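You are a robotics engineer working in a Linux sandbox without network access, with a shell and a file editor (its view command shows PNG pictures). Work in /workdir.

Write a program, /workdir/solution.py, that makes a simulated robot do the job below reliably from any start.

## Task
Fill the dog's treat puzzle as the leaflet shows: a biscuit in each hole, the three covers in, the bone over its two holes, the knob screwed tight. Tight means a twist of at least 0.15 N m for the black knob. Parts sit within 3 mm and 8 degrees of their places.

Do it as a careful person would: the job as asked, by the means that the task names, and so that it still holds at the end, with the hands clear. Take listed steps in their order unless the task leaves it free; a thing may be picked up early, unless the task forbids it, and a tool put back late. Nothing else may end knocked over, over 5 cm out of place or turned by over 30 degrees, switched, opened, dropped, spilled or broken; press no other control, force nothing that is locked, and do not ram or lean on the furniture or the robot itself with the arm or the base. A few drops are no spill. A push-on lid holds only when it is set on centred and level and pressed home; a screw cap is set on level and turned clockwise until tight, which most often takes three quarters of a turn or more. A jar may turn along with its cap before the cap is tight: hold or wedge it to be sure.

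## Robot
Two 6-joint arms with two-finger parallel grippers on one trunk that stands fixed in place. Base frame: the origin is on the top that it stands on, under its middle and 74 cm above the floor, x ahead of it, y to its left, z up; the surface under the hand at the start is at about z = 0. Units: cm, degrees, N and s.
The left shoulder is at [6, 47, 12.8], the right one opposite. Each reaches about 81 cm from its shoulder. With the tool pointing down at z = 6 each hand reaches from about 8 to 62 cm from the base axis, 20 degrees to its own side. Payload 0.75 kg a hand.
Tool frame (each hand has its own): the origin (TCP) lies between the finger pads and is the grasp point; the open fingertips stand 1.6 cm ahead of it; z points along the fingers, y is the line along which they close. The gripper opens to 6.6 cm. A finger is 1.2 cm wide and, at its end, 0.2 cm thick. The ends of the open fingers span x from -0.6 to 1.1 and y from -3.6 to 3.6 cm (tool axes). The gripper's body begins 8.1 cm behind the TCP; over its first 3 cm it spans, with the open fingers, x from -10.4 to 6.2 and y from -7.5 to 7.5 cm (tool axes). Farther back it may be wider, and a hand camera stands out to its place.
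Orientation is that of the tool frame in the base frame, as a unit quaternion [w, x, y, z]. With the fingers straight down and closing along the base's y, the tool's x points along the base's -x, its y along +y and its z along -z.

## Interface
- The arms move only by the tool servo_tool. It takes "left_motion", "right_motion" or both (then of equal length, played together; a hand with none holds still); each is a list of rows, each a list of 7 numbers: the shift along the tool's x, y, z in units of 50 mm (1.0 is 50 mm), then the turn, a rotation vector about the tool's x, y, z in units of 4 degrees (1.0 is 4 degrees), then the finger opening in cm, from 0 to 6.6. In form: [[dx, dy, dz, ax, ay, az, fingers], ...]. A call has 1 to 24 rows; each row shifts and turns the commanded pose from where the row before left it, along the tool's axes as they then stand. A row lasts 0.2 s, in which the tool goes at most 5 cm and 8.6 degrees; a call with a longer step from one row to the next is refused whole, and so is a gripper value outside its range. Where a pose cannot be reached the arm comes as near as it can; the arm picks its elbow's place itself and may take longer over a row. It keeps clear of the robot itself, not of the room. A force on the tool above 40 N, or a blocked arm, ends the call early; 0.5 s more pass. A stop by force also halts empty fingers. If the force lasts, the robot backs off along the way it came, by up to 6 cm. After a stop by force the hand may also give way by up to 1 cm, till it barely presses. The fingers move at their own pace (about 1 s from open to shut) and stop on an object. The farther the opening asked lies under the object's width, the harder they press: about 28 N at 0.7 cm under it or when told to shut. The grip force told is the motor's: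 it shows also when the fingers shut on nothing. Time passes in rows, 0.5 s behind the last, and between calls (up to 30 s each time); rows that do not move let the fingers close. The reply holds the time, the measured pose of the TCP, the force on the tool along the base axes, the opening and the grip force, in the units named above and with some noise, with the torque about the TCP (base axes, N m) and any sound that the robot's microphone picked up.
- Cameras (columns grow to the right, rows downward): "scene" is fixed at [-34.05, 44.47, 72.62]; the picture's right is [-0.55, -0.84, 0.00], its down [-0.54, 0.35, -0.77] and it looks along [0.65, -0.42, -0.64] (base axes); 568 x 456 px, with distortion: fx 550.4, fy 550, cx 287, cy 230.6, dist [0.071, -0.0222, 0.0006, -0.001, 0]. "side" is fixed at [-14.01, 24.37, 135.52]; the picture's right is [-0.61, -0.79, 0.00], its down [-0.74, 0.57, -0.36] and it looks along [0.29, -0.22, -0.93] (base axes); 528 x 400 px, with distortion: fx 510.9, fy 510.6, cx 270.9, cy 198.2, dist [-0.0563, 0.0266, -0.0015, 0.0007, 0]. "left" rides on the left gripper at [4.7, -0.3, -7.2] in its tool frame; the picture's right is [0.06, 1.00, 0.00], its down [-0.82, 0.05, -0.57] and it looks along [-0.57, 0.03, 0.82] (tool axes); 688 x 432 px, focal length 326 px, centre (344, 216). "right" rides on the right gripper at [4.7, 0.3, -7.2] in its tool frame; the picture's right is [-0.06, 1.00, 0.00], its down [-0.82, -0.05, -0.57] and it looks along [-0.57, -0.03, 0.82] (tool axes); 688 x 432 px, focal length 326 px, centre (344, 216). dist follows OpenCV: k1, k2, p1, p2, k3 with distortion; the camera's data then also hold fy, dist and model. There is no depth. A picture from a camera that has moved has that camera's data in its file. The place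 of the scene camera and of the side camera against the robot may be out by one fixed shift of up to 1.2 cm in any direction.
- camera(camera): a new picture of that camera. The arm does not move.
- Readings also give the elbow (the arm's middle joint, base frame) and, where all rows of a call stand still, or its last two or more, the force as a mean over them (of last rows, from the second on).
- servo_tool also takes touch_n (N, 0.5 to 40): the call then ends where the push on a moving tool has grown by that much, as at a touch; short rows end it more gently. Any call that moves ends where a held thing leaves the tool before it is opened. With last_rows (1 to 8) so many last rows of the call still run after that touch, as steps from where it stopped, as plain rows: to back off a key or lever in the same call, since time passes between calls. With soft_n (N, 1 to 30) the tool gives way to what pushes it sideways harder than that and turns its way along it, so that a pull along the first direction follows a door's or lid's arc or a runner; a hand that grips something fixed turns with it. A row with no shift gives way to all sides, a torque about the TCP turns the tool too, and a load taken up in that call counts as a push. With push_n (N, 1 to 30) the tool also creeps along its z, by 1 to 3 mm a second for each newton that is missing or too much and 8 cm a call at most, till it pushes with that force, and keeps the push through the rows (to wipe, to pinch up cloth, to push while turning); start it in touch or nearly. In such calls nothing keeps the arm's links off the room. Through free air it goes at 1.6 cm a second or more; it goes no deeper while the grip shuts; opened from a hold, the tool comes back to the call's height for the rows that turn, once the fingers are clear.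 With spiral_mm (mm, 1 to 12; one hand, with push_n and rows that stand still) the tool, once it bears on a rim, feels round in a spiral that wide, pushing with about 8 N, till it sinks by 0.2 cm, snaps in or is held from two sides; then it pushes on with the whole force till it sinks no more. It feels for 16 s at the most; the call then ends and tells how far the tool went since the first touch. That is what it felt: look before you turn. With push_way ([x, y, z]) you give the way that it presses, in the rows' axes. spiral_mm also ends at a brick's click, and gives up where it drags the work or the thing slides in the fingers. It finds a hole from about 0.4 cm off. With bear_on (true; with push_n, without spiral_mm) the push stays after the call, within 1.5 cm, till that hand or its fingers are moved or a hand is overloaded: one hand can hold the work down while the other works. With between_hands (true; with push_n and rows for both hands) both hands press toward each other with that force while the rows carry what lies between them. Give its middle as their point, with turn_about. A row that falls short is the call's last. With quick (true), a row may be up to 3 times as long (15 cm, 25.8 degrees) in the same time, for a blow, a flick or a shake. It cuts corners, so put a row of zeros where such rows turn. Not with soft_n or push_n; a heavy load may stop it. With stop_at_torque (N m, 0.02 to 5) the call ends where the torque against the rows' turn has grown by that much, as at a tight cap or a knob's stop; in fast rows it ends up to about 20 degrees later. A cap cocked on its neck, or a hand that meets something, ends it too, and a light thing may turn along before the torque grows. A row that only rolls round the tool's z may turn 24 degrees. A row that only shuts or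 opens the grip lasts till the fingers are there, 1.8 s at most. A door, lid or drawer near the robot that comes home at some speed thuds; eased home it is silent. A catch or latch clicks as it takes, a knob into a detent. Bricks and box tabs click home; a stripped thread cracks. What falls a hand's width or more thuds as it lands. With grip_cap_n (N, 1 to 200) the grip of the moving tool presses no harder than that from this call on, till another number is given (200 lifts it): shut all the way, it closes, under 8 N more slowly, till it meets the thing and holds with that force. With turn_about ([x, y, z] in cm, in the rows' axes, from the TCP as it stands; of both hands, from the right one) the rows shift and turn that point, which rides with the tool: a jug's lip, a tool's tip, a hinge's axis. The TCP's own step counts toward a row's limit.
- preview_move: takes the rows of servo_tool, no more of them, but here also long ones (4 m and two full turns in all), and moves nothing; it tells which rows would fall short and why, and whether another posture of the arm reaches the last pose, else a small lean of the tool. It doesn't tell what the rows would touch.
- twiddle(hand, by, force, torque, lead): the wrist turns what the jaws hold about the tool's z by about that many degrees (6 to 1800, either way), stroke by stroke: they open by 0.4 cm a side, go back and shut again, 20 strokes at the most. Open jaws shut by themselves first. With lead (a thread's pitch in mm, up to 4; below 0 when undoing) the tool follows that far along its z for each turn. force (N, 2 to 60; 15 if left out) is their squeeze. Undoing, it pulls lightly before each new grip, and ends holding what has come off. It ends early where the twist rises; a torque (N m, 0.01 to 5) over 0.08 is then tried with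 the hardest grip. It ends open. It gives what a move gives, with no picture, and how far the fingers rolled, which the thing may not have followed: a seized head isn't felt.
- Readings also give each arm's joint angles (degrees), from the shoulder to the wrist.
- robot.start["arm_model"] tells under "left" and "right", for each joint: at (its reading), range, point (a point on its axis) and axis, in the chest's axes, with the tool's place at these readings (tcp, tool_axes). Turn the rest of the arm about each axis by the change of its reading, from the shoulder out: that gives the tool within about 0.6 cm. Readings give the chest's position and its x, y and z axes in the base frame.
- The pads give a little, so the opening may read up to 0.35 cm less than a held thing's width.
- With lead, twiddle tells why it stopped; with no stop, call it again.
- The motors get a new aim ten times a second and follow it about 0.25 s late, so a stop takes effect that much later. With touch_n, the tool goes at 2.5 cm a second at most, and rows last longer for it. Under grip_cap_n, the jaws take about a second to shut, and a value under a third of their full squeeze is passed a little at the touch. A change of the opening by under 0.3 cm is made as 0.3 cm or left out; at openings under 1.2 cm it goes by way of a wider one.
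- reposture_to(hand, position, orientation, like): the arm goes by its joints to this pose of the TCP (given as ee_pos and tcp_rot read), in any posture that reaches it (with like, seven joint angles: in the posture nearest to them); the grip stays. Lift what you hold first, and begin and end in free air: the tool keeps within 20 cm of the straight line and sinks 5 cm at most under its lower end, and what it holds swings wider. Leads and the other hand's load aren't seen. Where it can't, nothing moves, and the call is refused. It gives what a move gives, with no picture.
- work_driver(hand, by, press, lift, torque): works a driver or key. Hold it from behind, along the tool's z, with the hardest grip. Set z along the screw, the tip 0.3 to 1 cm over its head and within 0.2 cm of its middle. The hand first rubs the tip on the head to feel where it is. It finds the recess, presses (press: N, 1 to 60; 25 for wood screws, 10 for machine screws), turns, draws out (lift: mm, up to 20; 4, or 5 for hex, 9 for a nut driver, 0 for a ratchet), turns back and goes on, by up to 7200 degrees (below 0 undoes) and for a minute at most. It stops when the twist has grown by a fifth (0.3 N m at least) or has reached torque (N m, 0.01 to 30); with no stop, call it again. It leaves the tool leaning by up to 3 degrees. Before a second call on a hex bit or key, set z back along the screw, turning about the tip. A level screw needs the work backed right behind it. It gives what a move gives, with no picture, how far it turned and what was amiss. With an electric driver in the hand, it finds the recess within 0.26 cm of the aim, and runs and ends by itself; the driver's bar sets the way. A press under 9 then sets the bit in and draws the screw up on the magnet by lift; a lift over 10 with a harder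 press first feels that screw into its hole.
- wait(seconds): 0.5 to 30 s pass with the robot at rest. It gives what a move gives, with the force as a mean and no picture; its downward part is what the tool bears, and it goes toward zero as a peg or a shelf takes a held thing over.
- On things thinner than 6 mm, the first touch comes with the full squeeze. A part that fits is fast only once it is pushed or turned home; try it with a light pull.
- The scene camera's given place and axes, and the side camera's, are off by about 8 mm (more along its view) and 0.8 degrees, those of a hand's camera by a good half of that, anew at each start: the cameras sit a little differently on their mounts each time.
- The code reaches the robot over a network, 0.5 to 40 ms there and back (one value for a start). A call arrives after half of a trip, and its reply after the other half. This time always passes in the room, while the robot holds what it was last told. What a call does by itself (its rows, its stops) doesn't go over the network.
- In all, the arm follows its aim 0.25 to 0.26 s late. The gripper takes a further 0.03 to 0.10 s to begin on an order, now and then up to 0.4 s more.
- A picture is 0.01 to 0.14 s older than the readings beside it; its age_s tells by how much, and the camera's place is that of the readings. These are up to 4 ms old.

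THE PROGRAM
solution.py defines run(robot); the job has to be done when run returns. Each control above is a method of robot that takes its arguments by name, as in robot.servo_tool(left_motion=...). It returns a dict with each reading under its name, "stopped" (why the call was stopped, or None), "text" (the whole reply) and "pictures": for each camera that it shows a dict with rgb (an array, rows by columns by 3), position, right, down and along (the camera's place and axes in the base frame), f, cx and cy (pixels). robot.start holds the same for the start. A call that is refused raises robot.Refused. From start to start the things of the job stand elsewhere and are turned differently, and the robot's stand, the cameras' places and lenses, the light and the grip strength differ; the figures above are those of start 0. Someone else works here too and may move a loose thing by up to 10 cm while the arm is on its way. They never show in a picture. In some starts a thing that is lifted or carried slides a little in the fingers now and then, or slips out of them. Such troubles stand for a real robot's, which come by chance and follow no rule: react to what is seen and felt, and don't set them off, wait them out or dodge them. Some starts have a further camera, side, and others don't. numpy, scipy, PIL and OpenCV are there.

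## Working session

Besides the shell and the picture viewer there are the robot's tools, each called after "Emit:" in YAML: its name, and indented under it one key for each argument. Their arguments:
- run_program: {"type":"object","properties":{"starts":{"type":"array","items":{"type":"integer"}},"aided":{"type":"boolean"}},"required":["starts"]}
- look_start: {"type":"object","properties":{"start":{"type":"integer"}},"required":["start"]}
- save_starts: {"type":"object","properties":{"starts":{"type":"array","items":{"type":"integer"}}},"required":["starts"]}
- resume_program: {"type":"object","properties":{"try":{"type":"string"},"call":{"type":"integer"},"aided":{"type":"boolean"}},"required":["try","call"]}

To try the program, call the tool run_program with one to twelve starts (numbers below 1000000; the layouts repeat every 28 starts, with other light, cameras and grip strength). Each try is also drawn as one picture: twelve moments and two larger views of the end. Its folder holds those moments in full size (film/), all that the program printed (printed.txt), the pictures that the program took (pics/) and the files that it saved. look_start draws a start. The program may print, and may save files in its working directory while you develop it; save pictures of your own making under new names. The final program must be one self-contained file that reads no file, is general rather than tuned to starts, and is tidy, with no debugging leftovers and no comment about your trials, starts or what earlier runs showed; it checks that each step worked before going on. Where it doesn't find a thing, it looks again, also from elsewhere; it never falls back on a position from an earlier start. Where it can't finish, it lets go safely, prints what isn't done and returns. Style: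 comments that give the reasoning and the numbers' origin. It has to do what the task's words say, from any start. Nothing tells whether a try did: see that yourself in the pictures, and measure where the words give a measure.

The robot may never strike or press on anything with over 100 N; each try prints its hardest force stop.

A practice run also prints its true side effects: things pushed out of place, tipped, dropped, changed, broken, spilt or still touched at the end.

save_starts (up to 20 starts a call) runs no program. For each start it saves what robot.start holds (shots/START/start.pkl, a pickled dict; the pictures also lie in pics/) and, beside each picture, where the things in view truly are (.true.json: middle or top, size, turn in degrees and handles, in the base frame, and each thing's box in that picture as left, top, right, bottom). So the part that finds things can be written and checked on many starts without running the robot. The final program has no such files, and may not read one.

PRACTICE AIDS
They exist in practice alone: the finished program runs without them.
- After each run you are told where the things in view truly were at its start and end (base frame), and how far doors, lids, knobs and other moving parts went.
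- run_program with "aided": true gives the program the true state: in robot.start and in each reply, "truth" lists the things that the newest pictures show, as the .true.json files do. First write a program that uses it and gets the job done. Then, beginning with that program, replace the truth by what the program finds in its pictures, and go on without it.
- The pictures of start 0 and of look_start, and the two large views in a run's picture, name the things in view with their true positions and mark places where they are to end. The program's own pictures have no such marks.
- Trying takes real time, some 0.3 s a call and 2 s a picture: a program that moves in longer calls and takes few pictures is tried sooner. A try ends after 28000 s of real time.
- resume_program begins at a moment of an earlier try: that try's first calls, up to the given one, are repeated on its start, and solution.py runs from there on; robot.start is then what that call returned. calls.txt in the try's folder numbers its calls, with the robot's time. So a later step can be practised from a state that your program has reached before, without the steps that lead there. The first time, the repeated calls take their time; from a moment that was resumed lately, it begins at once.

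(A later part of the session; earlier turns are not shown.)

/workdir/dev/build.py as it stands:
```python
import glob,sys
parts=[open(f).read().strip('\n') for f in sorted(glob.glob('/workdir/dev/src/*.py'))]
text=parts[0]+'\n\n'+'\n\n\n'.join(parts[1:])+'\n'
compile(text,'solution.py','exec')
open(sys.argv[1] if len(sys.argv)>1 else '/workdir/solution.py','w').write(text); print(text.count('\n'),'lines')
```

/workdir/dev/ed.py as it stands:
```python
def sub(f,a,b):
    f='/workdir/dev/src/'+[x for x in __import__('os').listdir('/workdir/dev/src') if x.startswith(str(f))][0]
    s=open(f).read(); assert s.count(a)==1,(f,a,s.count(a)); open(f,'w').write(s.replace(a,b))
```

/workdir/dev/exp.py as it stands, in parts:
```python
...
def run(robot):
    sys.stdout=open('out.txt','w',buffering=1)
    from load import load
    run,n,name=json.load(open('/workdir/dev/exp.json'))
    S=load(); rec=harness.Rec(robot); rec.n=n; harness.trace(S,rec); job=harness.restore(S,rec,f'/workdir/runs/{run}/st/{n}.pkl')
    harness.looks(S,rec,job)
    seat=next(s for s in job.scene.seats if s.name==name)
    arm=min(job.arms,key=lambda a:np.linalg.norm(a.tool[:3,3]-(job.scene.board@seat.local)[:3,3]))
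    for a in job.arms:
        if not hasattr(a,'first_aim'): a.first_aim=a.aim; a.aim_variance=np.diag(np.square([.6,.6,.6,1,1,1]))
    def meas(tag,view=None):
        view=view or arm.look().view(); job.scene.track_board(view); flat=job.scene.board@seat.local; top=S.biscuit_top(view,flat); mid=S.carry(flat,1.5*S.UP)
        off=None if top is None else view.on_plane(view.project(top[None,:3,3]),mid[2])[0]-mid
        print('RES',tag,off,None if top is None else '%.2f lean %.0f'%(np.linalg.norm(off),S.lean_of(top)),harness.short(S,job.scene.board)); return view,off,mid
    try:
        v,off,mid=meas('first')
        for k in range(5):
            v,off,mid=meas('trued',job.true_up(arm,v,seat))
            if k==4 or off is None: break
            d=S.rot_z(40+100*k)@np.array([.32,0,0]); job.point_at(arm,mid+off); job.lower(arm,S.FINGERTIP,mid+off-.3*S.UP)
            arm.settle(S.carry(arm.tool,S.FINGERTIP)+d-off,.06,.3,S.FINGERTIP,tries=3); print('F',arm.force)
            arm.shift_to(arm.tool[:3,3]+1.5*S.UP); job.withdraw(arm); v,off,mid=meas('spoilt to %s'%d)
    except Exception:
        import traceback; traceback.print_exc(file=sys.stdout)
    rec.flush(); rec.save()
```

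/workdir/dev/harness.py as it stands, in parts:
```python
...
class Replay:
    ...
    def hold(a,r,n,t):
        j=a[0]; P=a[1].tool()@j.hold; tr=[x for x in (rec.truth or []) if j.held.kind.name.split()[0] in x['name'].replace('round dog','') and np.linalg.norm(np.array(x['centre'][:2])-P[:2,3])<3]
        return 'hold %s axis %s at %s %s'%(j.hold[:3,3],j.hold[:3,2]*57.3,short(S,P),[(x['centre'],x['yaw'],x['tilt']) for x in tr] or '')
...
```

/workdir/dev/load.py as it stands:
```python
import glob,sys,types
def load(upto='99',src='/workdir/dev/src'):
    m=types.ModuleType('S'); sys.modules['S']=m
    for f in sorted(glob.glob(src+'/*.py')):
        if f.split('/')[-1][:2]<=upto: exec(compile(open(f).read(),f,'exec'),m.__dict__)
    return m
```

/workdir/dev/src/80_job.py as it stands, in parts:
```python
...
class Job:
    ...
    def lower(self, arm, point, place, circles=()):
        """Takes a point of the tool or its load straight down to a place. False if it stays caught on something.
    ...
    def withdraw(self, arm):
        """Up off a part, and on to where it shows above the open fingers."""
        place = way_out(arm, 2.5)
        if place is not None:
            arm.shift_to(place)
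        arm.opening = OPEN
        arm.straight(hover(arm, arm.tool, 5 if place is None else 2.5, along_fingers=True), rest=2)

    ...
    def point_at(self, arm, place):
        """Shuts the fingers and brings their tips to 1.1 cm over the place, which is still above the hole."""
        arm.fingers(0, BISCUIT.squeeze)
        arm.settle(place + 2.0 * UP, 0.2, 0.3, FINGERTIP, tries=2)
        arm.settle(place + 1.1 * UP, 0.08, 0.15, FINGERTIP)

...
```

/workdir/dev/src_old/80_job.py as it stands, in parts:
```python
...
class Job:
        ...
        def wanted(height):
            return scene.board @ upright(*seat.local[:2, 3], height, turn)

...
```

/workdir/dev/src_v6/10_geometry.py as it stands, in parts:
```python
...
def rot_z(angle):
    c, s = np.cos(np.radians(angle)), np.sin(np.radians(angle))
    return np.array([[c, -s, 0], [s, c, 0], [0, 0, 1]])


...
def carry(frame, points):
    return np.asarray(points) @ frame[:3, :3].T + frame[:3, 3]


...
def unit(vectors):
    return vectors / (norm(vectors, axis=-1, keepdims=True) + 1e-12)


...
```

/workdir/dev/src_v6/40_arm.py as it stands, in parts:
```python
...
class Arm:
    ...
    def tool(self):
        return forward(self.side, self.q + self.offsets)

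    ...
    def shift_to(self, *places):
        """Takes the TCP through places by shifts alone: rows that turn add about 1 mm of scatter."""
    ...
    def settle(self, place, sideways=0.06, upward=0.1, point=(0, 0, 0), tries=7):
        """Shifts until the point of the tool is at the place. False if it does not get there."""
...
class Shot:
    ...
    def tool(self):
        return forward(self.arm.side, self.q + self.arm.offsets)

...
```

```bash
cd /workdir; cat solution.py | head -5; grep -E "RES|lower|^F |Trace|Error|SETBACK|settle" runs/048_start322/out.txt | cut -c1-190
```

```text
import sys
sys.path.insert(0,'/workdir/dev')
from exp import run
RES first [-0.08  0.22  0.  ] 0.24 lean 8 [25.08 12.32 3.52|-92.1 0.1]
#156   settle [29.82  7.56  4.58] 0.20 0.30 [0.3  0.   1.79] -> True 1 calls miss [ 0.06  0.02 -0.17]
#160   settle [29.82  7.56  3.68] 0.08 0.15 [0.3  0.   1.79] -> True 4 calls miss [-0.06  0.01 -0.02]
#164   lower L [0.3  0.   1.79] [29.82  7.56  2.28] -> False 4 calls miss [-0.06  0.02 -0.32] F [ 2.  -3.8  9.3]
#166   settle [29.96  7.32  2.6 ] 0.06 0.30 [0.3  0.   1.79] -> True 2 calls miss [-0.01  0.06 -0.05]
RES trued [-0.07  0.2   0.  ] 0.21 lean 4 [25.07 12.30 3.51|-92.1 0.1]
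#172   settle [29.83  7.52  4.58] 0.20 0.30 [0.3  0.   1.79] -> True 1 calls miss [0.11 0.01 0.03]
#174   settle [29.83  7.52  3.68] 0.08 0.15 [0.3  0.   1.79] -> True 2 calls miss [ 0.02  0.05 -0.11]
#178   lower L [0.3  0.   1.79] [29.83  7.52  2.28] -> False 4 calls miss [ 0.05 -0.02 -0.36] F [ 2.1 -6.5  9.5]
#181   settle [30.09  7.55  2.63] 0.06 0.30 [0.3  0.   1.79] -> False 3 calls miss [ 0.12  0.09 -0.04]
F [ 3.4 -9.9  5. ]
RES spoilt to [0.25 0.21 0.  ] [-0.02  0.19  0.  ] 0.19 lean 8 [25.06 12.31 3.54|-92.1 0.1]
RES trued [-0.02  0.19  0.  ] 0.19 lean 8 [25.06 12.31 3.54|-92.1 0.1]
#188   settle [29.87  7.52  4.6 ] 0.20 0.30 [0.3  0.   1.79] -> True 2 calls miss [-0.04  0.1  -0.08]
#189   settle [29.87  7.52  3.7 ] 0.08 0.15 [0.3  0.   1.79] -> True 1 calls miss [ 0.02  0.02 -0.03]
#194   lower L [0.3  0.   1.79] [29.87  7.52  2.3 ] -> False 5 calls miss [-0.02  0.11 -0.32] F [ 0.7 -3.9 10.5]
#197   settle [29.65  7.43  2.62] 0.06 0.30 [0.3  0.   1.79] -> False 3 calls miss [-0.15 -0.04 -0.04]
F [  8.9 -10.    3.9]
RES spoilt to [-0.25  0.21  0.  ] [-0.03  0.2   0.  ] 0.20 lean 9 [25.08 12.30 3.51|-92.2 0.1]
#203   settle [30.02  7.85  4.57] 0.20 0.30 [0.3  0.   1.79] -> True 1 calls miss [ 0.19 -0.03 -0.02]
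#204   settle [30.02  7.85  3.67] 0.08 0.15 [0.3  0.   1.79] -> True 1 calls miss [-0.01  0.01  0.02]
#208   lower L [0.3  0.   1.79] [30.02  7.85  2.57] -> True 4 calls miss [ 0.    0.01 -0.11] F [ 0.4 -0.7  4.5]
RES trued [-0.03  0.19 -0.  ] 0.20 lean 8 [25.09 12.31 3.54|-92.1 0.1]
#215   settle [29.88  7.52  4.61] 0.20 0.30 [0.3  0.   1.79] -> True 2 calls miss [ 0.09 -0.03  0.15]
#217   settle [29.88  7.52  3.71] 0.08 0.15 [0.3  0.   1.79] -> True 2 calls miss [0.04 0.02 0.08]
#221   lower L [0.3  0.   1.79] [29.88  7.52  2.31] -> False 4 calls miss [ 0.05 -0.04 -0.34] F [ 3.7 -7.4  9.8]
#224   settle [29.7   7.09  2.65] 0.06 0.30 [0.3  0.   1.79] -> False 3 calls miss [-0.2  -0.07 -0.09]
F [ 7.1 -6.4  9.1]
RES spoilt to [-0.16 -0.28  0.  ] [-0.06  0.13  0.  ] 0.15 lean 5 [25.07 12.32 3.52|-92.1 0.2]
RES trued [-0.06  0.13  0.  ] 0.15 lean 5 [25.07 12.32 3.52|-92.1 0.2]
#230   settle [29.83  7.47  4.59] 0.20 0.30 [0.3  0.   1.79] -> True 1 calls miss [ 0.14 -0.03  0.07]
#231   settle [29.83  7.47  3.69] 0.08 0.15 [0.3  0.   1.79] -> True 1 calls miss [-0.02 -0.03 -0.04]
#235   lower L [0.3  0.   1.79] [29.83  7.47  2.29] -> False 4 calls miss [-0.01 -0.07 -0.4 ] F [ 4.6 -7.4  7.9]
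#238   settle [30.21  7.3   2.69] 0.06 0.30 [0.3  0.   1.79] -> False 3 calls miss [ 0.15  0.07 -0.12]
F [ 3.3 -9.8  7.8]
RES spoilt to [ 0.3  -0.11  0.  ] [-0.01  0.15  0.  ] 0.15 lean 6 [25.06 12.33 3.53|-92.1 0.1]
#244   settle [30.36  7.61  4.6 ] 0.20 0.30 [0.3  0.   1.79] -> True 1 calls miss [-0.04 -0.02  0.19]
#245   settle [30.36  7.61  3.7 ] 0.08 0.15 [0.3  0.   1.79] -> True 1 calls miss [-0.03  0.   -0.11]
#250   lower L [0.3  0.   1.79] [30.36  7.61  2.6 ] -> True 5 calls miss [ 0.05 -0.07 -0.22] F [ 4.7 -8.2  8.5]
RES trued [-0.01  0.16  0.  ] 0.16 lean 8 [25.09 12.32 3.53|-92.1 0.2]
```

```bash
cd /workdir/dev; python - <<'EOF'
s=open('exp.py').read()
a=s.index("        v,off,mid=meas('first')"); b=s.index("    except Exception:")
s=s[:a]+'''        v,off,mid=meas('first')
        for k,(L,deep) in enumerate([(.4,.3),(.6,.3),(.8,.3),(.6,.1),(.8,.1),(1.0,.1),(.5,.3),(.7,.3)]):
            d=-S.unit(off) if np.linalg.norm(off)>.08 else S.rot_z(40+100*k)@np.array([1.,0,0])
            p=mid-d*L/2; job.point_at(arm,p); job.lower(arm,S.FINGERTIP,p-deep*S.UP); F0=arm.force; a0=S.carry(arm.tool,S.FINGERTIP)
            arm.settle(a0+d*L,.08,.3,S.FINGERTIP,tries=3); a1=S.carry(arm.tool,S.FINGERTIP); F1=arm.force
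            arm.shift_to(arm.tool[:3,3]+1.5*S.UP); job.withdraw(arm); old=off; v,off,mid=meas('after')
            print('DRAG L',L,'deep',deep,'z %.2f %.2f'%(a0[2]-mid[2],a1[2]-mid[2]),'tool %.2f'%((a1-a0)@d),'biscuit %.2f side %.2f'%((off-old)@d,np.cross(d,off-old)[2]),'F',F0,F1,'dir',d)
'''+s[b:]
open('exp.py','w').write(s)
EOF
echo '["045_start322",153,"second biscuit under the bone"]' > exp.json
```

```text
(no output)
```

Emit:
resume_program:
  try: "045_start322"
  call: 153
  aided: true

```text
start 322: the program ran to its end; ended at 360 s after 117 calls; force stops 0; side effects: none; picture: runs/049_start322/film.png
truly, at the start (base frame, cm): treat puzzle board middle [25.3, 12.3, 3.2], turned -92.0 degrees; round dog biscuit middle [18.2, 44.9, 0.8], turned -94.0 degrees; round dog biscuit middle [16.9, 39.7, 0.8], turned 126.0 degrees; round dog biscuit middle [6.0, 19.8, 0.8], turned -153.0 degrees; round dog biscuit middle [12.6, 32.4, 0.8], turned -23.0 degrees; round dog biscuit middle [21.5, 33.0, 0.8], turned -85.0 degrees; round cover middle [10.5, 13.1, 1.7], turned 176.0 degrees; square cover middle [24.4, -24.4, 1.7], turned 12.0 degrees; triangle cover middle [29.2, -13.7, 1.7], turned -51.0 degrees; wooden bone middle [24.8, 44.4, 0.8], turned -90.0 degrees; black knob middle [5.8, -25.3, 1.1], turned -6.0 degrees
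truly, at the end (base frame, cm): treat puzzle board middle [25.7, 11.6, 3.2], turned -93.0 degrees; round dog biscuit middle [31.1, 16.3, 1.8], turned -134.0 degrees; round dog biscuit middle [30.5, 6.7, 1.8], turned 103.0 degrees; round dog biscuit middle [20.5, 2.7, 1.8], turned -134.0 degrees; round dog biscuit middle [22.0, 21.0, 1.8], turned -14.0 degrees; round dog biscuit middle [21.5, 11.8, 1.8], turned -106.0 degrees; round cover middle [10.5, 13.1, 1.7], turned 176.0 degrees; square cover middle [24.4, -24.4, 1.7], turned 12.0 degrees; triangle cover middle [29.2, -13.7, 1.7], turned -51.0 degrees; wooden bone middle [24.8, 44.4, 0.8], turned -90.0 degrees; black knob middle [5.8, -25.3, 1.1], turned -6.0 degrees; leaflet middle [56.1, 13.4, 13.3], turned -88.0 degrees
```

```bash
cd /workdir; grep -E "RES|DRAG|Trace|Error|SETBACK" runs/049_start322/out.txt | cut -c1-190
```

```text
RES first [-0.08  0.22  0.  ] 0.24 lean 8 [25.08 12.31 3.52|-92.1 0.1]
RES after [-0.07  0.22  0.  ] 0.23 lean 9 [25.07 12.33 3.52|-92.1 0.1]
DRAG L 0.4 deep 0.3 z 0.03 0.09 tool 0.36 biscuit 0.00 side 0.01 F [ 1.8 -2.6  7.5] [-5.   8.4  3.8] dir [ 0.34 -0.94 -0.  ]
RES after [-0.08  0.14 -0.  ] 0.16 lean 8 [25.09 12.31 3.51|-92.1 0.2]
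DRAG L 0.6 deep 0.3 z 0.03 0.10 tool 0.61 biscuit 0.07 side -0.03 F [-0.5  0.1  9.9] [ 5.  -7.3  9.5] dir [ 0.31 -0.95 -0.  ]
RES after [-0.08  0.13 -0.  ] 0.15 lean 9 [25.10 12.29 3.51|-92.1 0.2]
DRAG L 0.8 deep 0.3 z 0.05 0.15 tool 0.57 biscuit 0.01 side -0.00 F [ 1.5 -3.1  7.1] [-12.1  21.9   8.1] dir [ 0.5  -0.87  0.  ]
RES after [-0.07  0.29 -0.  ] 0.29 lean 5 [25.08 12.29 3.54|-92.2 0.2]
DRAG L 0.6 deep 0.1 z 0.03 0.20 tool 0.61 biscuit -0.13 side 0.09 F [ 4.4 -7.3  8.6] [-8.  11.8  0.7] dir [ 0.5  -0.87  0.  ]
RES after [0.02 0.25 0.  ] 0.25 lean 8 [25.10 12.28 3.51|-92.2 0.2]
DRAG L 0.8 deep 0.1 z 0.07 0.21 tool 0.57 biscuit 0.05 side 0.07 F [ 3.8 -8.5  9.8] [-12.   21.3   7.8] dir [ 0.22 -0.97  0.  ]
RES after [-0.01  0.25 -0.  ] 0.25 lean 4 [25.24 12.02 3.52|-92.6 0.3]
DRAG L 1.0 deep 0.1 z 0.05 0.31 tool 0.78 biscuit 0.00 side -0.03 F [ 5.4 -9.3  8.9] [-11.5  24.2   9.2] dir [-0.06 -1.   -0.  ]
RES after [-0.01  0.27  0.  ] 0.27 lean 4 [25.46 11.65 3.54|-93.0 0.2]
DRAG L 0.5 deep 0.3 z 0.13 0.25 tool 0.49 biscuit -0.01 side -0.00 F [ 2.  -1.8 10.6] [-11.2  24.7   7.5] dir [ 0.05 -1.    0.  ]
RES after [0.06 0.17 0.  ] 0.18 lean 10 [25.46 11.61 3.53|-93.0 0.2]
DRAG L 0.7 deep 0.3 z 0.10 0.19 tool 0.29 biscuit 0.10 side 0.07 F [ 6.2 -8.8  9.5] [-14.2  28.5  17.8] dir [ 0.05 -1.   -0.  ]
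```

```bash
cd /workdir/dev; rm -rf src; cp -r src_v6 src; python build.py; cmp ../solution.py sol_v3.py && echo restored
export OMP_NUM_THREADS=1; timeout 560 python c11.py 039 040 041 042 045 046 2>&1 | tail -12
python - <<'EOF'
import pickle,numpy as np
np.set_printoptions(precision=3,suppress=True)
o=pickle.load(open('/tmp/bis.pkl','rb'))
for name,sel in (('recess',lambda x:x[2]<0),('plain',lambda x:x[2]==0)):
    for tn,ts in (('upright',lambda t:t<8),('tilted',lambda t:t>=8)):
        r=[x for x in o if sel(x) and ts(x[6])]; off=np.array([x[3] for x in r]); sh=np.array([x[5] for x in r])
        print(name,tn,len(r),'mean',off.mean(0),'sd',off.std(0),'short mean',sh.mean(0),'sd',sh.std(0),'corr',[round(np.corrcoef(off[:,k],sh[:,k])[0,1],2) for k in (0,1)])
EOF
```

```text
2291 lines
restored
[ 44 115  63  33  17  15   9   2   0   0   0]
310 120 -0.8 seen [0.24 0.04] true [0.21 0.09] short [-0.1 -0. ] tilt 16 [  5.7 -19.2  -0.4]
311 159 0 seen [ 0.17 -0.2 ] true [ 0.22 -0.21] short [-0.17  0.17] tilt 7 [ 0.1  0.6 -0.9]
313 91 -0.8 seen [ 0.24 -0.07] true [ 0.21 -0.14] short [-0.15  0.08] tilt 2 [-0.1  0.3  0.4]
316 169 0 seen [ 0.24 -0.14] true [ 0.19 -0.19] short [-0.14  0.15] tilt 15 [-1.   1.8  3.6]
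322 137 0 seen [ 0.31 -0.03] true [ 0.24 -0.02] short [ 0.06 -0.01] tilt 18 [ 0.7 -1.   2.5]
324 86 -0.8 seen [ 0.23 -0.16] true [ 0.19 -0.15] short [0.03 0.07] tilt 2 [ 2.1 -6.4  1.1]
326 94 -0.8 seen [ 0.23 -0.09] true [ 0.14 -0.08] short [-0.2   0.07] tilt 2 [-1.  -0.7  2.1]
327 121 -0.8 seen [0.29 0.01] true [ 0.35 -0.05] short [-0.12 -0.  ] tilt 7 [  1.8 -20.3   2.2]
343 169 0 seen [0.18 0.16] true [0.12 0.21] short [0.06 0.06] tilt 24 [ 2.3 -4.3  1.8]
346 137 0 seen [-0.24 -0.08] true [-0.19 -0.09] short [0.06 0.03] tilt 1 [ 0.7 -1.3  3.3]
322 153 0 seen [0.24 0.04] true [0.16 0.06] short [ 0.05 -0.04] tilt 16 [ 2.9 -2.4  2. ]
recess upright 165 mean [0.031 0.006] sd [0.074 0.056] short mean [0.002 0.002] sd [0.062 0.049] corr [np.float64(-0.62), np.float64(-0.76)]
recess tilted 15 mean [0.085 0.033] sd [0.088 0.059] short mean [ 0.015 -0.016] sd [0.078 0.058] corr [np.float64(-0.66), np.float64(-0.74)]
plain upright 78 mean [ 0.036 -0.006] sd [0.083 0.054] short mean [-0.002 -0.004] sd [0.073 0.047] corr [np.float64(-0.65), np.float64(-0.74)]
plain tilted 40 mean [0.073 0.006] sd [0.111 0.083] short mean [-0.016 -0.   ] sd [0.078 0.057] corr [np.float64(-0.16), np.float64(-0.47)]
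```

```bash
cd /workdir/dev; python - <<'EOF'
import pickle,numpy as np
np.set_printoptions(precision=3,suppress=True)
o=pickle.load(open('/tmp/bis.pkl','rb'))
for part,oo in (('early',o[:-130]),('late',o[-130:])):
  for name,sel in (('recess',lambda x:x[2]<0),('plain',lambda x:x[2]==0)):
    for tn,ts in (('upright',lambda t:t<8),('tilted',lambda t:t>=8)):
        r=[x for x in oo if sel(x) and ts(x[6]) and np.linalg.norm(x[4])<.6]; off=np.array([x[3] for x in r]); t=np.array([x[4] for x in r])
        print(part,name,tn,len(r),'seen mean',off.mean(0),'sd',off.std(0),'true mean',t.mean(0),'sd',t.std(0))
EOF
grep -hE "settle .* 0.10 0.30 " ../runs/04[256]_start*/out.txt | sed -E 's/.*-> (True|False) ([0-9]+) calls.*/\1 \2/' | sort | uniq -c
grep -hE "settle .* 0.06 0.12 " ../runs/04[256]_start*/out.txt | sed -E 's/.*-> (True|False) ([0-9]+) calls.*/\1 \2/' | sort | uniq -c
```

```text
early recess upright 92 seen mean [0.033 0.007] sd [0.08  0.058] true mean [ 0.015 -0.003] sd [0.092 0.074]
early recess tilted 10 seen mean [0.072 0.038] sd [0.096 0.067] true mean [0.042 0.062] sd [0.115 0.071]
early plain upright 41 seen mean [ 0.042 -0.008] sd [0.085 0.054] true mean [ 0.009 -0.009] sd [0.104 0.076]
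early plain tilted 25 seen mean [0.081 0.004] sd [0.108 0.085] true mean [0.055 0.003] sd [0.106 0.103]
late recess upright 73 seen mean [0.028 0.006] sd [0.066 0.052] true mean [ 0.004 -0.006] sd [0.072 0.073]
late recess tilted 5 seen mean [0.111 0.024] sd [0.059 0.037] true mean [0.101 0.073] sd [0.113 0.063]
late plain upright 37 seen mean [ 0.028 -0.004] sd [0.079 0.055] true mean [ 0.011 -0.023] sd [0.076 0.067]
late plain tilted 15 seen mean [0.058 0.009] sd [0.115 0.078] true mean [0.011 0.018] sd [0.123 0.091]
    110 True 0
     13 True 1
      6 True 2
      1 True 3
      4 False 8
     41 True 1
     43 True 2
     27 True 3
     22 True 4
     12 True 5
      8 True 6
      2 True 7
      1 True 8
```

```bash
cd /workdir/dev; python - <<'EOF'
from ed import sub
sub(80,"arm.settle(wanted(down)[:3, 3], 0.1, 0.3, self.hold[:3, 3], tries=3)","arm.settle(wanted(down)[:3, 3], 0.06, 0.3, self.hold[:3, 3], tries=5)")
EOF
python build.py; cp ../solution.py sol_v4.py; diff sol_v3.py sol_v4.py; cat endchk.py
```

```text
2291 lines
1991c1991
<             arm.settle(wanted(down)[:3, 3], 0.1, 0.3, self.hold[:3, 3], tries=3)
---
>             arm.settle(wanted(down)[:3, 3], 0.06, 0.3, self.hold[:3, 3], tries=5)
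import numpy as np,sys
def chk(name,b,bis,rd,sq,tr,bone,knob):
    c,s=np.cos(np.radians(b[2])),np.sin(np.radians(b[2])); W=lambda x,y:np.array([b[0]+c*x-s*y,b[1]+s*x+c*y]); wrap=lambda a,p:(a+p/2)%p-p/2
    holes=[W(-9.2,-4.2),W(0,-4.2),W(9.2,-4.8),W(-4.8,5),W(4.8,5)]
    d=lambda p,q:np.linalg.norm(np.array(p[:2])-q)*10
    a=np.radians(tr[2]+90); t=np.array(tr[:2])-.475*np.array([np.cos(a),np.sin(a)])
    print(name,'biscuits',len(bis),'worst %.1f'%max(min(d(p,h) for h in holes) for p in bis),'| round %.1f square %.1f/%.0f tri %.1f/%.0f bone %.1f/%.0f knob %.1f'%(d(rd,holes[0]),d(sq,holes[1]),wrap(sq[2]-b[2],90),d(t,holes[2]),wrap(tr[2]-b[2],120),d(bone,W(0,5)),wrap(bone[2]-b[2],180),d(knob,W(0,5))))
if __name__=='__main__':
  chk(600,(34.9,6.7,-96),[(31.6,16.2),(40.4,11),(30.8,7.1),(29.3,-2),(39.4,1.5)],(31.6,16.2),(30.7,7,84),(29.7,-2,-95),(39.9,6.2,-96),(39.9,6.2))
  chk(601,(25.3,-4.2,-178),[(20.7,-9.4),(25.1,0),(16,.3),(30.2,-8.9)],(34.3,.4),(25.1,0,93),(16.2,.5,-58),(25.5,-9.2,3),(25.5,-9.2))
  chk(602,(25.3,12.4,-92),[(30.3,17.1),(29.9,7.4),(20.2,3.4),(21.5,21.7),(21.1,12.4)],(21.3,21.7),(21,12.5,-2),(20.6,3.3,-92),(30.3,12.2,-91),(30.3,12.2))
  chk(603,(23.3,6,-174),[(32,11.1),(19.1,.4),(28.5,1.5),(22.9,10.3),(13.6,9.9)],(32,11),(22.9,10.1,95),(13.7,9.4,-174),(23.8,1,5),(23.8,1))
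  chk(604,(24.3,-4.2,-90),[(20.1,-4.1),(29.3,-8.7),(19.4,-13.3),(20.1,5.1)],(20.1,5),(20.1,-4.1,180),(20,-13.3,-90),(29.3,-4.2,89),(29.3,-4.2))
  chk(605,(28.2,5.4,2),[(28.3,1.3),(32.9,10.6),(23.4,10.3),(37.6,.9),(19.2,1)],(19.1,1),(28.4,1.3,2),(37.2,.7,122),(28.1,10.4,3),(28.1,10.4))
  chk(606,(31.5,2.2,-82),[(26,10.8),(35.8,7.7),(37.1,-1.8),(27.4,1.7),(28,-7.5)],(26,10.7),(27.3,1.6,98),(28.5,-7.5,-82),(36.5,2.9,98),(36.5,2.9))
  chk(607,(19.4,-4.4,-106),[(25.4,-1.1),(22.9,-10.3),(15.4,-3.2),(17.8,5.6),(12.3,-12)],(17.8,5.6),(15.3,-3.2,165),(12.7,-12.1,-105),(24.2,-5.8,-105),(24.2,-5.8))
  chk(608,(32.1,3.8,-93),[(26.8,-5.1),(27.9,4),(36.8,-1.3),(37.3,8.4),(28.3,13.4)],(28.4,13.2),(27.9,4,87),(26.6,-4.6,27),(37.1,3.5,-93),(37.1,3.6))
  chk(609,(22.3,-5.3,169),[(26,-11),(16.7,-9.2),(14.2,1.2),(23.1,-1.2),(32.2,-3.1)],(32.1,-3),(23.1,-1.2,-102),(14,.7,169),(21.3,-10.2,-11),(21.3,-10.2))
  chk(610,(29,.2,179),[(24,-4.6),(33.7,-4.9),(19.9,5.2),(38.2,4.2),(29,4.4)],(38.2,4.1),(29,4.3,-92),(19.4,5.3,59),(28.8,-4.8,-1),(28.9,-4.8))
  chk(611,(28.6,3,-96),[(24.4,3.4),(34,7.3),(25.3,12.6),(22.8,-5.7),(33,-2.2)],(25.3,12.5),(24.4,3.4,-5),(23.4,-5.7,-96),(33.5,2.5,-96),(33.5,2.5))
```

Emit:
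run_program:
  starts: [612,613,614,615,616,617,618,619,620,621,622,623]
  aided: false

```text
start 612: the program ran to its end; ended at 651 s after 438 calls; force stops 0; side effects: none; picture: runs/050_start612/film.png
truly, at the start (base frame, cm): treat puzzle board middle [23.1, -3.0, 3.2], turned 88.0 degrees; round dog biscuit middle [35.8, 16.9, 0.8], turned 110.0 degrees; round dog biscuit middle [4.6, 26.9, 0.8], turned 177.0 degrees; round dog biscuit middle [-1.1, 9.5, 0.8], turned -162.0 degrees; round dog biscuit middle [26.7, 26.2, 0.8], turned -49.0 degrees; round dog biscuit middle [40.9, 22.1, 0.8], turned 160.0 degrees; round cover middle [22.1, -27.8, 1.7], turned 132.0 degrees; square cover middle [28.5, -36.3, 1.7], turned 6.0 degrees; triangle cover middle [34.3, -25.0, 1.7], turned 180.0 degrees; wooden bone middle [25.7, 36.8, 0.8], turned -12.0 degrees; black knob middle [21.7, -44.0, 1.1], turned -20.0 degrees; leaflet middle [57.0, -6.7, 13.3], turned -94.0 degrees
truly, at the end (base frame, cm): treat puzzle board middle [23.1, -3.1, 3.2], turned 88.0 degrees; round dog biscuit middle [27.0, -12.5, 1.8], turned 89.0 degrees; round dog biscuit middle [28.1, 6.0, 1.8], turned -155.0 degrees; round dog biscuit middle [17.9, -7.8, 1.8], turned -83.0 degrees; round dog biscuit middle [27.3, -3.3, 1.8], turned 137.0 degrees; round cover middle [27.0, -12.4, 4.4], turned 138.0 degrees; square cover middle [27.2, -3.3, 4.4], turned 88.0 degrees; triangle cover middle [28.4, 5.5, 4.4], turned -151.0 degrees; wooden bone middle [18.1, -2.9, 4.3], turned -91.0 degrees; black knob middle [18.1, -3.0, 6.1], turned 27.0 degrees; leaflet middle [57.0, -6.7, 13.3], turned -94.0 degrees
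Done: all parts sit in their places and the knob is tight.

start 613: the program ran to its end; ended at 758 s after 436 calls; force stops 0; side effects: none; picture: runs/050_start613/film.png
truly, at the start (base frame, cm): treat puzzle board middle [23.4, -10.4, 3.2], turned -87.0 degrees; round dog biscuit middle [43.1, -2.8, 0.8], turned 137.0 degrees; round dog biscuit middle [7.2, 4.1, 0.8], turned 90.0 degrees; round dog biscuit middle [6.8, -13.6, 0.8], turned 125.0 degrees; round dog biscuit middle [13.6, 18.1, 0.8], turned 87.0 degrees; round dog biscuit middle [20.8, 12.7, 0.8], turned -30.0 degrees; round cover middle [32.0, -33.6, 1.7], turned 145.0 degrees; square cover middle [39.0, -53.0, 1.7], turned 0.0 degrees; triangle cover middle [12.8, -34.6, 1.7], turned 32.0 degrees; wooden bone middle [34.1, 24.4, 0.8], turned 21.0 degrees; black knob middle [30.4, -43.6, 1.1], turned 172.0 degrees
truly, at the end (base frame, cm): treat puzzle board middle [23.4, -10.5, 3.2], turned -87.0 degrees; round dog biscuit middle [19.1, -19.9, 1.8], turned 39.0 degrees; round dog biscuit middle [28.6, -15.0, 1.8], turned -71.0 degrees; round dog biscuit middle [19.2, -10.7, 1.8], turned 85.0 degrees; round dog biscuit middle [18.7, -1.4, 1.8], turned 92.0 degrees; round dog biscuit middle [28.1, -5.4, 1.8], turned -30.0 degrees; round cover middle [18.7, -1.5, 4.4], turned -172.0 degrees; square cover middle [19.3, -10.6, 4.4], turned 93.0 degrees; triangle cover middle [18.9, -19.5, 4.4], turned 33.0 degrees; wooden bone middle [28.4, -10.1, 4.3], turned -87.0 degrees; black knob middle [28.4, -10.2, 6.1], turned -154.0 degrees; leaflet middle [57.3, -4.0, 13.3], turned -88.0 degrees
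second biscuit under the bone: there is no room to grip the biscuit this way
second biscuit under the bone: no arm can bring the biscuit to its place
second biscuit under the bone: there is no room to grip the biscuit this way
Done: all parts sit in their places and the knob is tight.

start 614: the program ran to its end; ended at 681 s after 451 calls; force stops 0; side effects: none; picture: runs/050_start614/film.png
truly, at the start (base frame, cm): treat puzzle board middle [35.5, 6.6, 3.2], turned 98.0 degrees; round dog biscuit middle [18.9, 2.5, 0.8], turned -42.0 degrees; round dog biscuit middle [12.6, 34.2, 0.8], turned 111.0 degrees; round dog biscuit middle [18.4, 28.7, 0.8], turned -175.0 degrees; round dog biscuit middle [12.7, -1.7, 0.8], turned 155.0 degrees; round dog biscuit middle [34.9, 25.2, 0.8], turned 174.0 degrees; round cover middle [44.1, -19.6, 1.7], turned 38.0 degrees; square cover middle [33.9, -15.6, 1.7], turned -100.0 degrees; triangle cover middle [15.8, -27.5, 1.7], turned -56.0 degrees; wooden bone middle [34.0, 43.4, 0.8], turned -15.0 degrees; black knob middle [51.8, -20.4, 1.1], turned -28.0 degrees; leaflet middle [61.2, 10.9, 13.3], turned -89.0 degrees
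truly, at the end (base frame, cm): treat puzzle board middle [35.4, 6.7, 3.2], turned 97.0 degrees; round dog biscuit middle [39.6, 7.3, 1.8], turned -21.0 degrees; round dog biscuit middle [29.9, 10.7, 1.8], turned 121.0 degrees; round dog biscuit middle [31.1, 1.3, 1.8], turned 173.0 degrees; round dog biscuit middle [40.8, -1.8, 1.8], turned 93.0 degrees; round dog biscuit middle [39.0, 16.4, 1.8], turned 170.0 degrees; round cover middle [40.8, -1.9, 4.4], turned 46.0 degrees; square cover middle [39.6, 7.3, 4.4], turned -83.0 degrees; triangle cover middle [39.3, 16.0, 4.4], turned -143.0 degrees; wooden bone middle [30.5, 6.1, 4.3], turned -83.0 degrees; black knob middle [30.5, 6.0, 6.1], turned -14.0 degrees; leaflet middle [61.2, 10.9, 13.3], turned -89.0 degrees
Done: all parts sit in their places and the knob is tight.

start 615: the program ran to its end; ended at 704 s after 461 calls; force stops 0; side effects: none; picture: runs/050_start615/film.png
truly, at the start (base frame, cm): treat puzzle board middle [26.9, 3.2, 3.2], turned -29.0 degrees; round dog biscuit middle [35.2, 35.9, 0.8], turned 112.0 degrees; round dog biscuit middle [26.3, 25.5, 0.8], turned 154.0 degrees; round dog biscuit middle [41.6, 27.7, 0.8], turned -170.0 degrees; round dog biscuit middle [15.3, 29.3, 0.8], turned 161.0 degrees; round dog biscuit middle [8.0, 29.8, 0.8], turned 11.0 degrees; round cover middle [17.9, -20.8, 1.7], turned -3.0 degrees; square cover middle [27.3, -18.1, 1.7], turned 121.0 degrees; triangle cover middle [36.7, -32.6, 1.7], turned 137.0 degrees; wooden bone middle [45.2, 43.2, 0.8], turned -119.0 degrees; black knob middle [27.4, -39.8, 1.1], turned 121.0 degrees; leaflet middle [59.7, 5.2, 13.3], turned -80.0 degrees
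truly, at the end (base frame, cm): treat puzzle board middle [26.9, 3.2, 3.2], turned -29.0 degrees; round dog biscuit middle [24.8, -0.4, 1.8], turned 62.0 degrees; round dog biscuit middle [16.8, 4.0, 1.8], turned 127.0 degrees; round dog biscuit middle [32.7, -5.3, 1.8], turned 159.0 degrees; round dog biscuit middle [33.5, 5.3, 1.8], turned 178.0 degrees; round dog biscuit middle [25.1, 10.0, 1.8], turned 32.0 degrees; round cover middle [16.8, 4.0, 4.4], turned 8.0 degrees; square cover middle [24.8, -0.5, 4.4], turned 151.0 degrees; triangle cover middle [32.9, -5.7, 4.4], turned -149.0 degrees; wooden bone middle [29.3, 7.6, 4.3], turned 151.0 degrees; black knob middle [29.3, 7.6, 6.1], turned 149.0 degrees
Done: all parts sit in their places and the knob is tight.

start 616: the program ran to its end; ended at 676 s after 446 calls; force stops 0; side effects: none; picture: runs/050_start616/film.png
truly, at the start (base frame, cm): treat puzzle board middle [32.6, 2.9, 3.2], turned -102.0 degrees; round dog biscuit middle [52.0, 29.5, 0.8], turned -111.0 degrees; round dog biscuit middle [13.4, 14.2, 0.8], turned -65.0 degrees; round dog biscuit middle [18.0, 32.0, 0.8], turned 168.0 degrees; round dog biscuit middle [44.4, 29.8, 0.8], turned 33.0 degrees; round dog biscuit middle [10.6, 27.5, 0.8], turned -10.0 degrees; round cover middle [43.7, -20.1, 1.7], turned 164.0 degrees; square cover middle [17.7, -19.0, 1.7], turned -106.0 degrees; triangle cover middle [27.4, -31.3, 1.7], turned 42.0 degrees; wooden bone middle [31.6, 25.9, 0.8], turned 176.0 degrees; black knob middle [12.5, 2.5, 1.1], turned 104.0 degrees; leaflet middle [61.4, -9.7, 13.3], turned -81.0 degrees
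truly, at the end (base frame, cm): treat puzzle board middle [32.5, 2.9, 3.2], turned -102.0 degrees; round dog biscuit middle [28.4, 3.8, 1.8], turned -153.0 degrees; round dog biscuit middle [30.2, 12.9, 1.8], turned -41.0 degrees; round dog biscuit middle [25.9, -5.0, 1.8], turned 143.0 degrees; round dog biscuit middle [38.4, 6.7, 1.8], turned 4.0 degrees; round dog biscuit middle [36.4, -2.8, 1.8], turned 4.0 degrees; round cover middle [30.4, 12.8, 4.4], turned -168.0 degrees; square cover middle [28.5, 3.8, 4.4], turned -102.0 degrees; triangle cover middle [25.8, -4.6, 4.4], turned 18.0 degrees; wooden bone middle [37.5, 1.9, 4.3], turned 78.0 degrees; black knob middle [37.4, 1.9, 6.1], turned 55.0 degrees; leaflet middle [61.4, -9.7, 13.3], turned -81.0 degrees
Done: all parts sit in their places and the knob is tight.

start 617: the program ran to its end; ended at 614 s after 416 calls; force stops 0; side effects: none; picture: runs/050_start617/film.png
truly, at the start (base frame, cm): treat puzzle board middle [20.2, 2.6, 3.2], turned -96.0 degrees; round dog biscuit middle [29.5, 30.2, 0.8], turned 17.0 degrees; round dog biscuit middle [28.6, 39.9, 0.8], turned 0.0 degrees; round dog biscuit middle [18.4, 42.2, 0.8], turned 154.0 degrees; round dog biscuit middle [16.8, 28.7, 0.8], turned 98.0 degrees; round dog biscuit middle [32.6, 45.5, 0.8], turned -79.0 degrees; round cover middle [42.8, -15.6, 1.7], turned -157.0 degrees; square cover middle [27.7, -22.0, 1.7], turned 19.0 degrees; triangle cover middle [21.7, -34.0, 1.7], turned -177.0 degrees; wooden bone middle [57.6, 33.1, 0.8], turned 169.0 degrees; black knob middle [37.0, 9.3, 1.1], turned 130.0 degrees; leaflet middle [61.3, -0.2, 13.3], turned -96.0 degrees
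truly, at the end (base frame, cm): treat puzzle board middle [20.2, 2.8, 3.2], turned -95.0 degrees; round dog biscuit middle [14.6, -5.8, 1.8], turned -78.0 degrees; round dog biscuit middle [16.0, 3.0, 1.8], turned -59.0 degrees; round dog biscuit middle [24.7, -2.5, 1.8], turned 132.0 degrees; round dog biscuit middle [25.6, 7.0, 1.8], turned 92.0 degrees; round dog biscuit middle [16.8, 12.4, 1.8], turned -154.0 degrees; round cover middle [16.8, 12.4, 4.4], turned -112.0 degrees; square cover middle [16.0, 3.1, 4.4], turned 85.0 degrees; triangle cover middle [14.9, -5.9, 4.4], turned -95.0 degrees; wooden bone middle [25.2, 2.3, 4.3], turned 84.0 degrees; black knob middle [25.1, 2.3, 6.1], turned 94.0 degrees
biscuit under the triangle cover: the biscuit is not where it was
Done: all parts sit in their places and the knob is tight.

start 618: the program ran to its end; ended at 623 s after 416 calls; force stops 0; side effects: none; picture: runs/050_start618/film.png
truly, at the start (base frame, cm): treat puzzle board middle [30.1, -4.7, 3.2], turned -92.0 degrees; round dog biscuit middle [28.8, 23.9, 0.8], turned -12.0 degrees; round dog biscuit middle [48.7, 8.1, 0.8], turned 5.0 degrees; round dog biscuit middle [38.1, 30.3, 0.8], turned -153.0 degrees; round dog biscuit middle [40.9, 24.5, 0.8], turned 82.0 degrees; round dog biscuit middle [30.2, 31.0, 0.8], turned 111.0 degrees; round cover middle [44.6, -28.8, 1.7], turned 179.0 degrees; square cover middle [29.4, -39.4, 1.7], turned 56.0 degrees; triangle cover middle [6.2, -18.1, 1.7], turned -61.0 degrees; wooden bone middle [16.0, 24.9, 0.8], turned -47.0 degrees; black knob middle [22.6, -27.0, 1.1], turned -138.0 degrees; leaflet middle [64.0, -5.6, 13.3], turned -86.0 degrees
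truly, at the end (base frame, cm): treat puzzle board middle [30.1, -4.8, 3.2], turned -92.0 degrees; round dog biscuit middle [25.8, -4.4, 1.8], turned -37.0 degrees; round dog biscuit middle [25.0, -13.6, 1.8], turned -47.0 degrees; round dog biscuit middle [35.3, -0.2, 1.8], turned 175.0 degrees; round dog biscuit middle [34.9, -9.7, 1.8], turned 49.0 degrees; round dog biscuit middle [26.2, 4.6, 1.8], turned 81.0 degrees; round cover middle [26.3, 4.6, 4.4], turned -144.0 degrees; square cover middle [26.0, -4.6, 4.4], turned 88.0 degrees; triangle cover middle [25.4, -13.8, 4.4], turned -91.0 degrees; wooden bone middle [35.1, -5.0, 4.3], turned -92.0 degrees; black knob middle [35.1, -4.9, 6.1], turned -153.0 degrees
Done: all parts sit in their places and the knob is tight.

start 619: the program ran to its end; ended at 606 s after 404 calls; force stops 0; side effects: none; picture: runs/050_start619/film.png
truly, at the start (base frame, cm): treat puzzle board middle [34.6, -4.2, 3.2], turned -74.0 degrees; round dog biscuit middle [12.5, 33.5, 0.8], turned -122.0 degrees; round dog biscuit middle [36.0, 15.6, 0.8], turned 160.0 degrees; round dog biscuit middle [11.8, 15.4, 0.8], turned 9.0 degrees; round dog biscuit middle [25.4, 18.8, 0.8], turned -56.0 degrees; round dog biscuit middle [24.6, 32.7, 0.8], turned -16.0 degrees; round cover middle [28.9, -30.6, 1.7], turned -170.0 degrees; square cover middle [34.1, -44.8, 1.7], turned 164.0 degrees; triangle cover middle [15.3, -16.3, 1.7], turned 56.0 degrees; wooden bone middle [37.5, 22.8, 0.8], turned 179.0 degrees; black knob middle [42.1, -31.2, 1.1], turned -71.0 degrees; leaflet middle [63.6, -14.1, 13.3], turned -92.0 degrees
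truly, at the end (base frame, cm): treat puzzle board middle [34.6, -4.3, 3.2], turned -75.0 degrees; round dog biscuit middle [38.1, 1.6, 1.8], turned -115.0 degrees; round dog biscuit middle [40.7, -7.6, 1.8], turned 159.0 degrees; round dog biscuit middle [32.4, -14.5, 1.8], turned -18.0 degrees; round dog biscuit middle [30.5, -5.4, 1.8], turned -74.0 degrees; round dog biscuit middle [28.1, 3.4, 1.8], turned -40.0 degrees; round cover middle [28.1, 3.4, 4.4], turned -135.0 degrees; square cover middle [30.5, -5.5, 4.4], turned -165.0 degrees; triangle cover middle [32.1, -14.1, 4.4], turned 45.0 degrees; wooden bone middle [39.4, -3.0, 4.3], turned 106.0 degrees; black knob middle [39.4, -3.0, 6.1], turned -58.0 degrees; leaflet middle [63.6, -14.1, 13.3], turned -92.0 degrees
Done: all parts sit in their places and the knob is tight.

start 620: the program ran to its end; ended at 777 s after 538 calls; force stops 0; side effects: none; picture: runs/050_start620/film.png
truly, at the start (base frame, cm): treat puzzle board middle [30.8, -15.1, 3.2], turned -13.0 degrees; round dog biscuit middle [17.1, 39.0, 0.8], turned -95.0 degrees; round dog biscuit middle [19.7, 13.7, 0.8], turned -31.0 degrees; round dog biscuit middle [29.4, 27.7, 0.8], turned -104.0 degrees; round dog biscuit middle [39.2, 34.3, 0.8], turned 58.0 degrees; round dog biscuit middle [8.5, 18.3, 0.8], turned 133.0 degrees; round cover middle [15.9, -33.4, 1.7], turned -91.0 degrees; square cover middle [20.1, -44.9, 1.7], turned -120.0 degrees; triangle cover middle [24.9, -33.2, 1.7], turned 71.0 degrees; wooden bone middle [33.3, 13.6, 0.8], turned -42.0 degrees; black knob middle [35.2, -31.7, 1.1], turned -66.0 degrees; leaflet middle [60.7, -13.9, 13.3], turned -96.0 degrees
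truly, at the end (base frame, cm): treat puzzle board middle [30.8, -15.1, 3.2], turned -13.0 degrees; round dog biscuit middle [36.7, -11.4, 1.8], turned -79.0 degrees; round dog biscuit middle [20.9, -17.0, 1.8], turned -45.0 degrees; round dog biscuit middle [38.6, -22.0, 1.8], turned -78.0 degrees; round dog biscuit middle [27.2, -9.2, 1.8], turned 17.0 degrees; round dog biscuit middle [29.7, -19.3, 1.8], turned 88.0 degrees; round cover middle [20.9, -17.0, 4.4], turned -75.0 degrees; square cover middle [29.8, -19.2, 4.4], turned -103.0 degrees; triangle cover middle [38.1, -22.1, 4.4], turned 107.0 degrees; wooden bone middle [32.0, -10.3, 4.3], turned -14.0 degrees; black knob middle [32.0, -10.3, 6.1], turned -60.0 degrees; leaflet middle [60.7, -13.9, 13.3], turned -96.0 degrees
Done: all parts sit in their places and the knob is tight.

start 621: the program ran to its end; ended at 684 s after 446 calls; force stops 0; side effects: none; picture: runs/050_start621/film.png
truly, at the start (base frame, cm): treat puzzle board middle [28.8, 1.7, 3.2], turned -92.0 degrees; round dog biscuit middle [10.4, 18.6, 0.8], turned 162.0 degrees; round dog biscuit middle [45.8, 8.3, 0.8], turned -141.0 degrees; round dog biscuit middle [24.4, 31.7, 0.8], turned -36.0 degrees; round dog biscuit middle [27.9, 20.9, 0.8], turned -161.0 degrees; round dog biscuit middle [19.8, 35.1, 0.8], turned -170.0 degrees; round cover middle [10.3, -27.2, 1.7], turned -102.0 degrees; square cover middle [43.4, -7.5, 1.7], turned 106.0 degrees; triangle cover middle [39.1, -35.7, 1.7], turned -42.0 degrees; wooden bone middle [41.1, 30.4, 0.8], turned -41.0 degrees; black knob middle [39.7, -21.4, 1.1], turned 164.0 degrees; leaflet middle [62.8, -0.7, 13.3], turned -92.0 degrees
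truly, at the end (base frame, cm): treat puzzle board middle [28.7, 1.5, 3.2], turned -93.0 degrees; round dog biscuit middle [34.0, 6.1, 1.8], turned -173.0 degrees; round dog biscuit middle [33.3, -3.4, 1.8], turned -154.0 degrees; round dog biscuit middle [24.5, 1.7, 1.8], turned -63.0 degrees; round dog biscuit middle [23.3, -7.4, 1.8], turned 177.0 degrees; round dog biscuit middle [24.9, 11.0, 1.8], turned 169.0 degrees; round cover middle [25.0, 10.9, 4.4], turned 165.0 degrees; square cover middle [24.5, 1.7, 4.4], turned 87.0 degrees; triangle cover middle [23.2, -6.9, 4.4], turned 27.0 degrees; wooden bone middle [33.6, 1.3, 4.3], turned -93.0 degrees; black knob middle [33.7, 1.3, 6.1], turned 171.0 degrees
Done: all parts sit in their places and the knob is tight.

start 622: the program ran to its end; ended at 602 s after 388 calls; force stops 0; side effects: none; picture: runs/050_start622/film.png
truly, at the start (base frame, cm): treat puzzle board middle [30.6, 5.3, 3.2], turned -90.0 degrees; round dog biscuit middle [20.9, 23.0, 0.8], turned -57.0 degrees; round dog biscuit middle [29.0, 41.8, 0.8], turned 65.0 degrees; round dog biscuit middle [9.0, 10.9, 0.8], turned 151.0 degrees; round dog biscuit middle [45.4, 11.2, 0.8], turned -50.0 degrees; round dog biscuit middle [14.4, 11.9, 0.8], turned -121.0 degrees; round cover middle [16.2, -5.9, 1.7], turned -3.0 degrees; square cover middle [12.4, -29.7, 1.7], turned -144.0 degrees; triangle cover middle [3.8, -18.9, 1.7], turned -75.0 degrees; wooden bone middle [42.4, 37.1, 0.8], turned -111.0 degrees; black knob middle [42.5, -16.6, 1.1], turned -118.0 degrees; leaflet middle [62.1, -3.5, 13.3], turned -81.0 degrees
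truly, at the end (base frame, cm): treat puzzle board middle [30.6, 5.3, 3.2], turned -90.0 degrees; round dog biscuit middle [25.8, -3.9, 1.8], turned -67.0 degrees; round dog biscuit middle [26.5, 14.4, 1.8], turned 19.0 degrees; round dog biscuit middle [35.6, 10.1, 1.8], turned 167.0 degrees; round dog biscuit middle [35.5, 0.6, 1.8], turned -115.0 degrees; round dog biscuit middle [26.5, 5.3, 1.8], turned -116.0 degrees; round cover middle [26.5, 14.6, 4.4], turned 16.0 degrees; square cover middle [26.4, 5.4, 4.4], turned 90.0 degrees; triangle cover middle [26.3, -3.8, 4.4], turned -90.0 degrees; wooden bone middle [35.7, 5.3, 4.3], turned 90.0 degrees; black knob middle [35.6, 5.3, 6.1], turned -118.0 degrees
Done: all parts sit in their places and the knob is tight.

start 623: the program ran to its end; ended at 726 s after 449 calls; force stops 0; side effects: none; picture: runs/050_start623/film.png
truly, at the start (base frame, cm): treat puzzle board middle [32.1, -4.3, 3.2], turned -89.0 degrees; round dog biscuit middle [18.2, -3.8, 0.8], turned -45.0 degrees; round dog biscuit middle [8.4, 13.9, 0.8], turned -103.0 degrees; round dog biscuit middle [46.0, 30.5, 0.8], turned -166.0 degrees; round dog biscuit middle [15.6, 3.0, 0.8], turned 36.0 degrees; round dog biscuit middle [26.7, 20.9, 0.8], turned -23.0 degrees; round cover middle [41.0, -39.2, 1.7], turned -159.0 degrees; square cover middle [33.7, -26.5, 1.7], turned 147.0 degrees; triangle cover middle [17.7, -28.7, 1.7], turned 120.0 degrees; wooden bone middle [46.4, 21.4, 0.8], turned -23.0 degrees; black knob middle [20.7, -46.2, 1.1], turned -110.0 degrees
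truly, at the end (base frame, cm): treat puzzle board middle [32.1, -4.3, 3.2], turned -89.0 degrees; round dog biscuit middle [27.7, 4.9, 1.8], turned -35.0 degrees; round dog biscuit middle [27.4, -13.7, 1.8], turned -124.0 degrees; round dog biscuit middle [37.0, 0.6, 1.8], turned 155.0 degrees; round dog biscuit middle [27.9, -4.4, 1.8], turned 27.0 degrees; round dog biscuit middle [37.1, -8.9, 1.8], turned -31.0 degrees; round cover middle [27.7, 4.8, 4.4], turned -108.0 degrees; square cover middle [27.8, -4.3, 4.4], turned -180.0 degrees; triangle cover middle [27.1, -14.0, 4.4], turned 151.0 degrees; wooden bone middle [37.1, -4.2, 4.3], turned -88.0 degrees; black knob middle [37.1, -4.2, 6.1], turned -85.0 degrees; leaflet middle [60.0, -7.4, 13.3], turned -89.0 degrees
Done: all parts sit in their places and the knob is tight.
```

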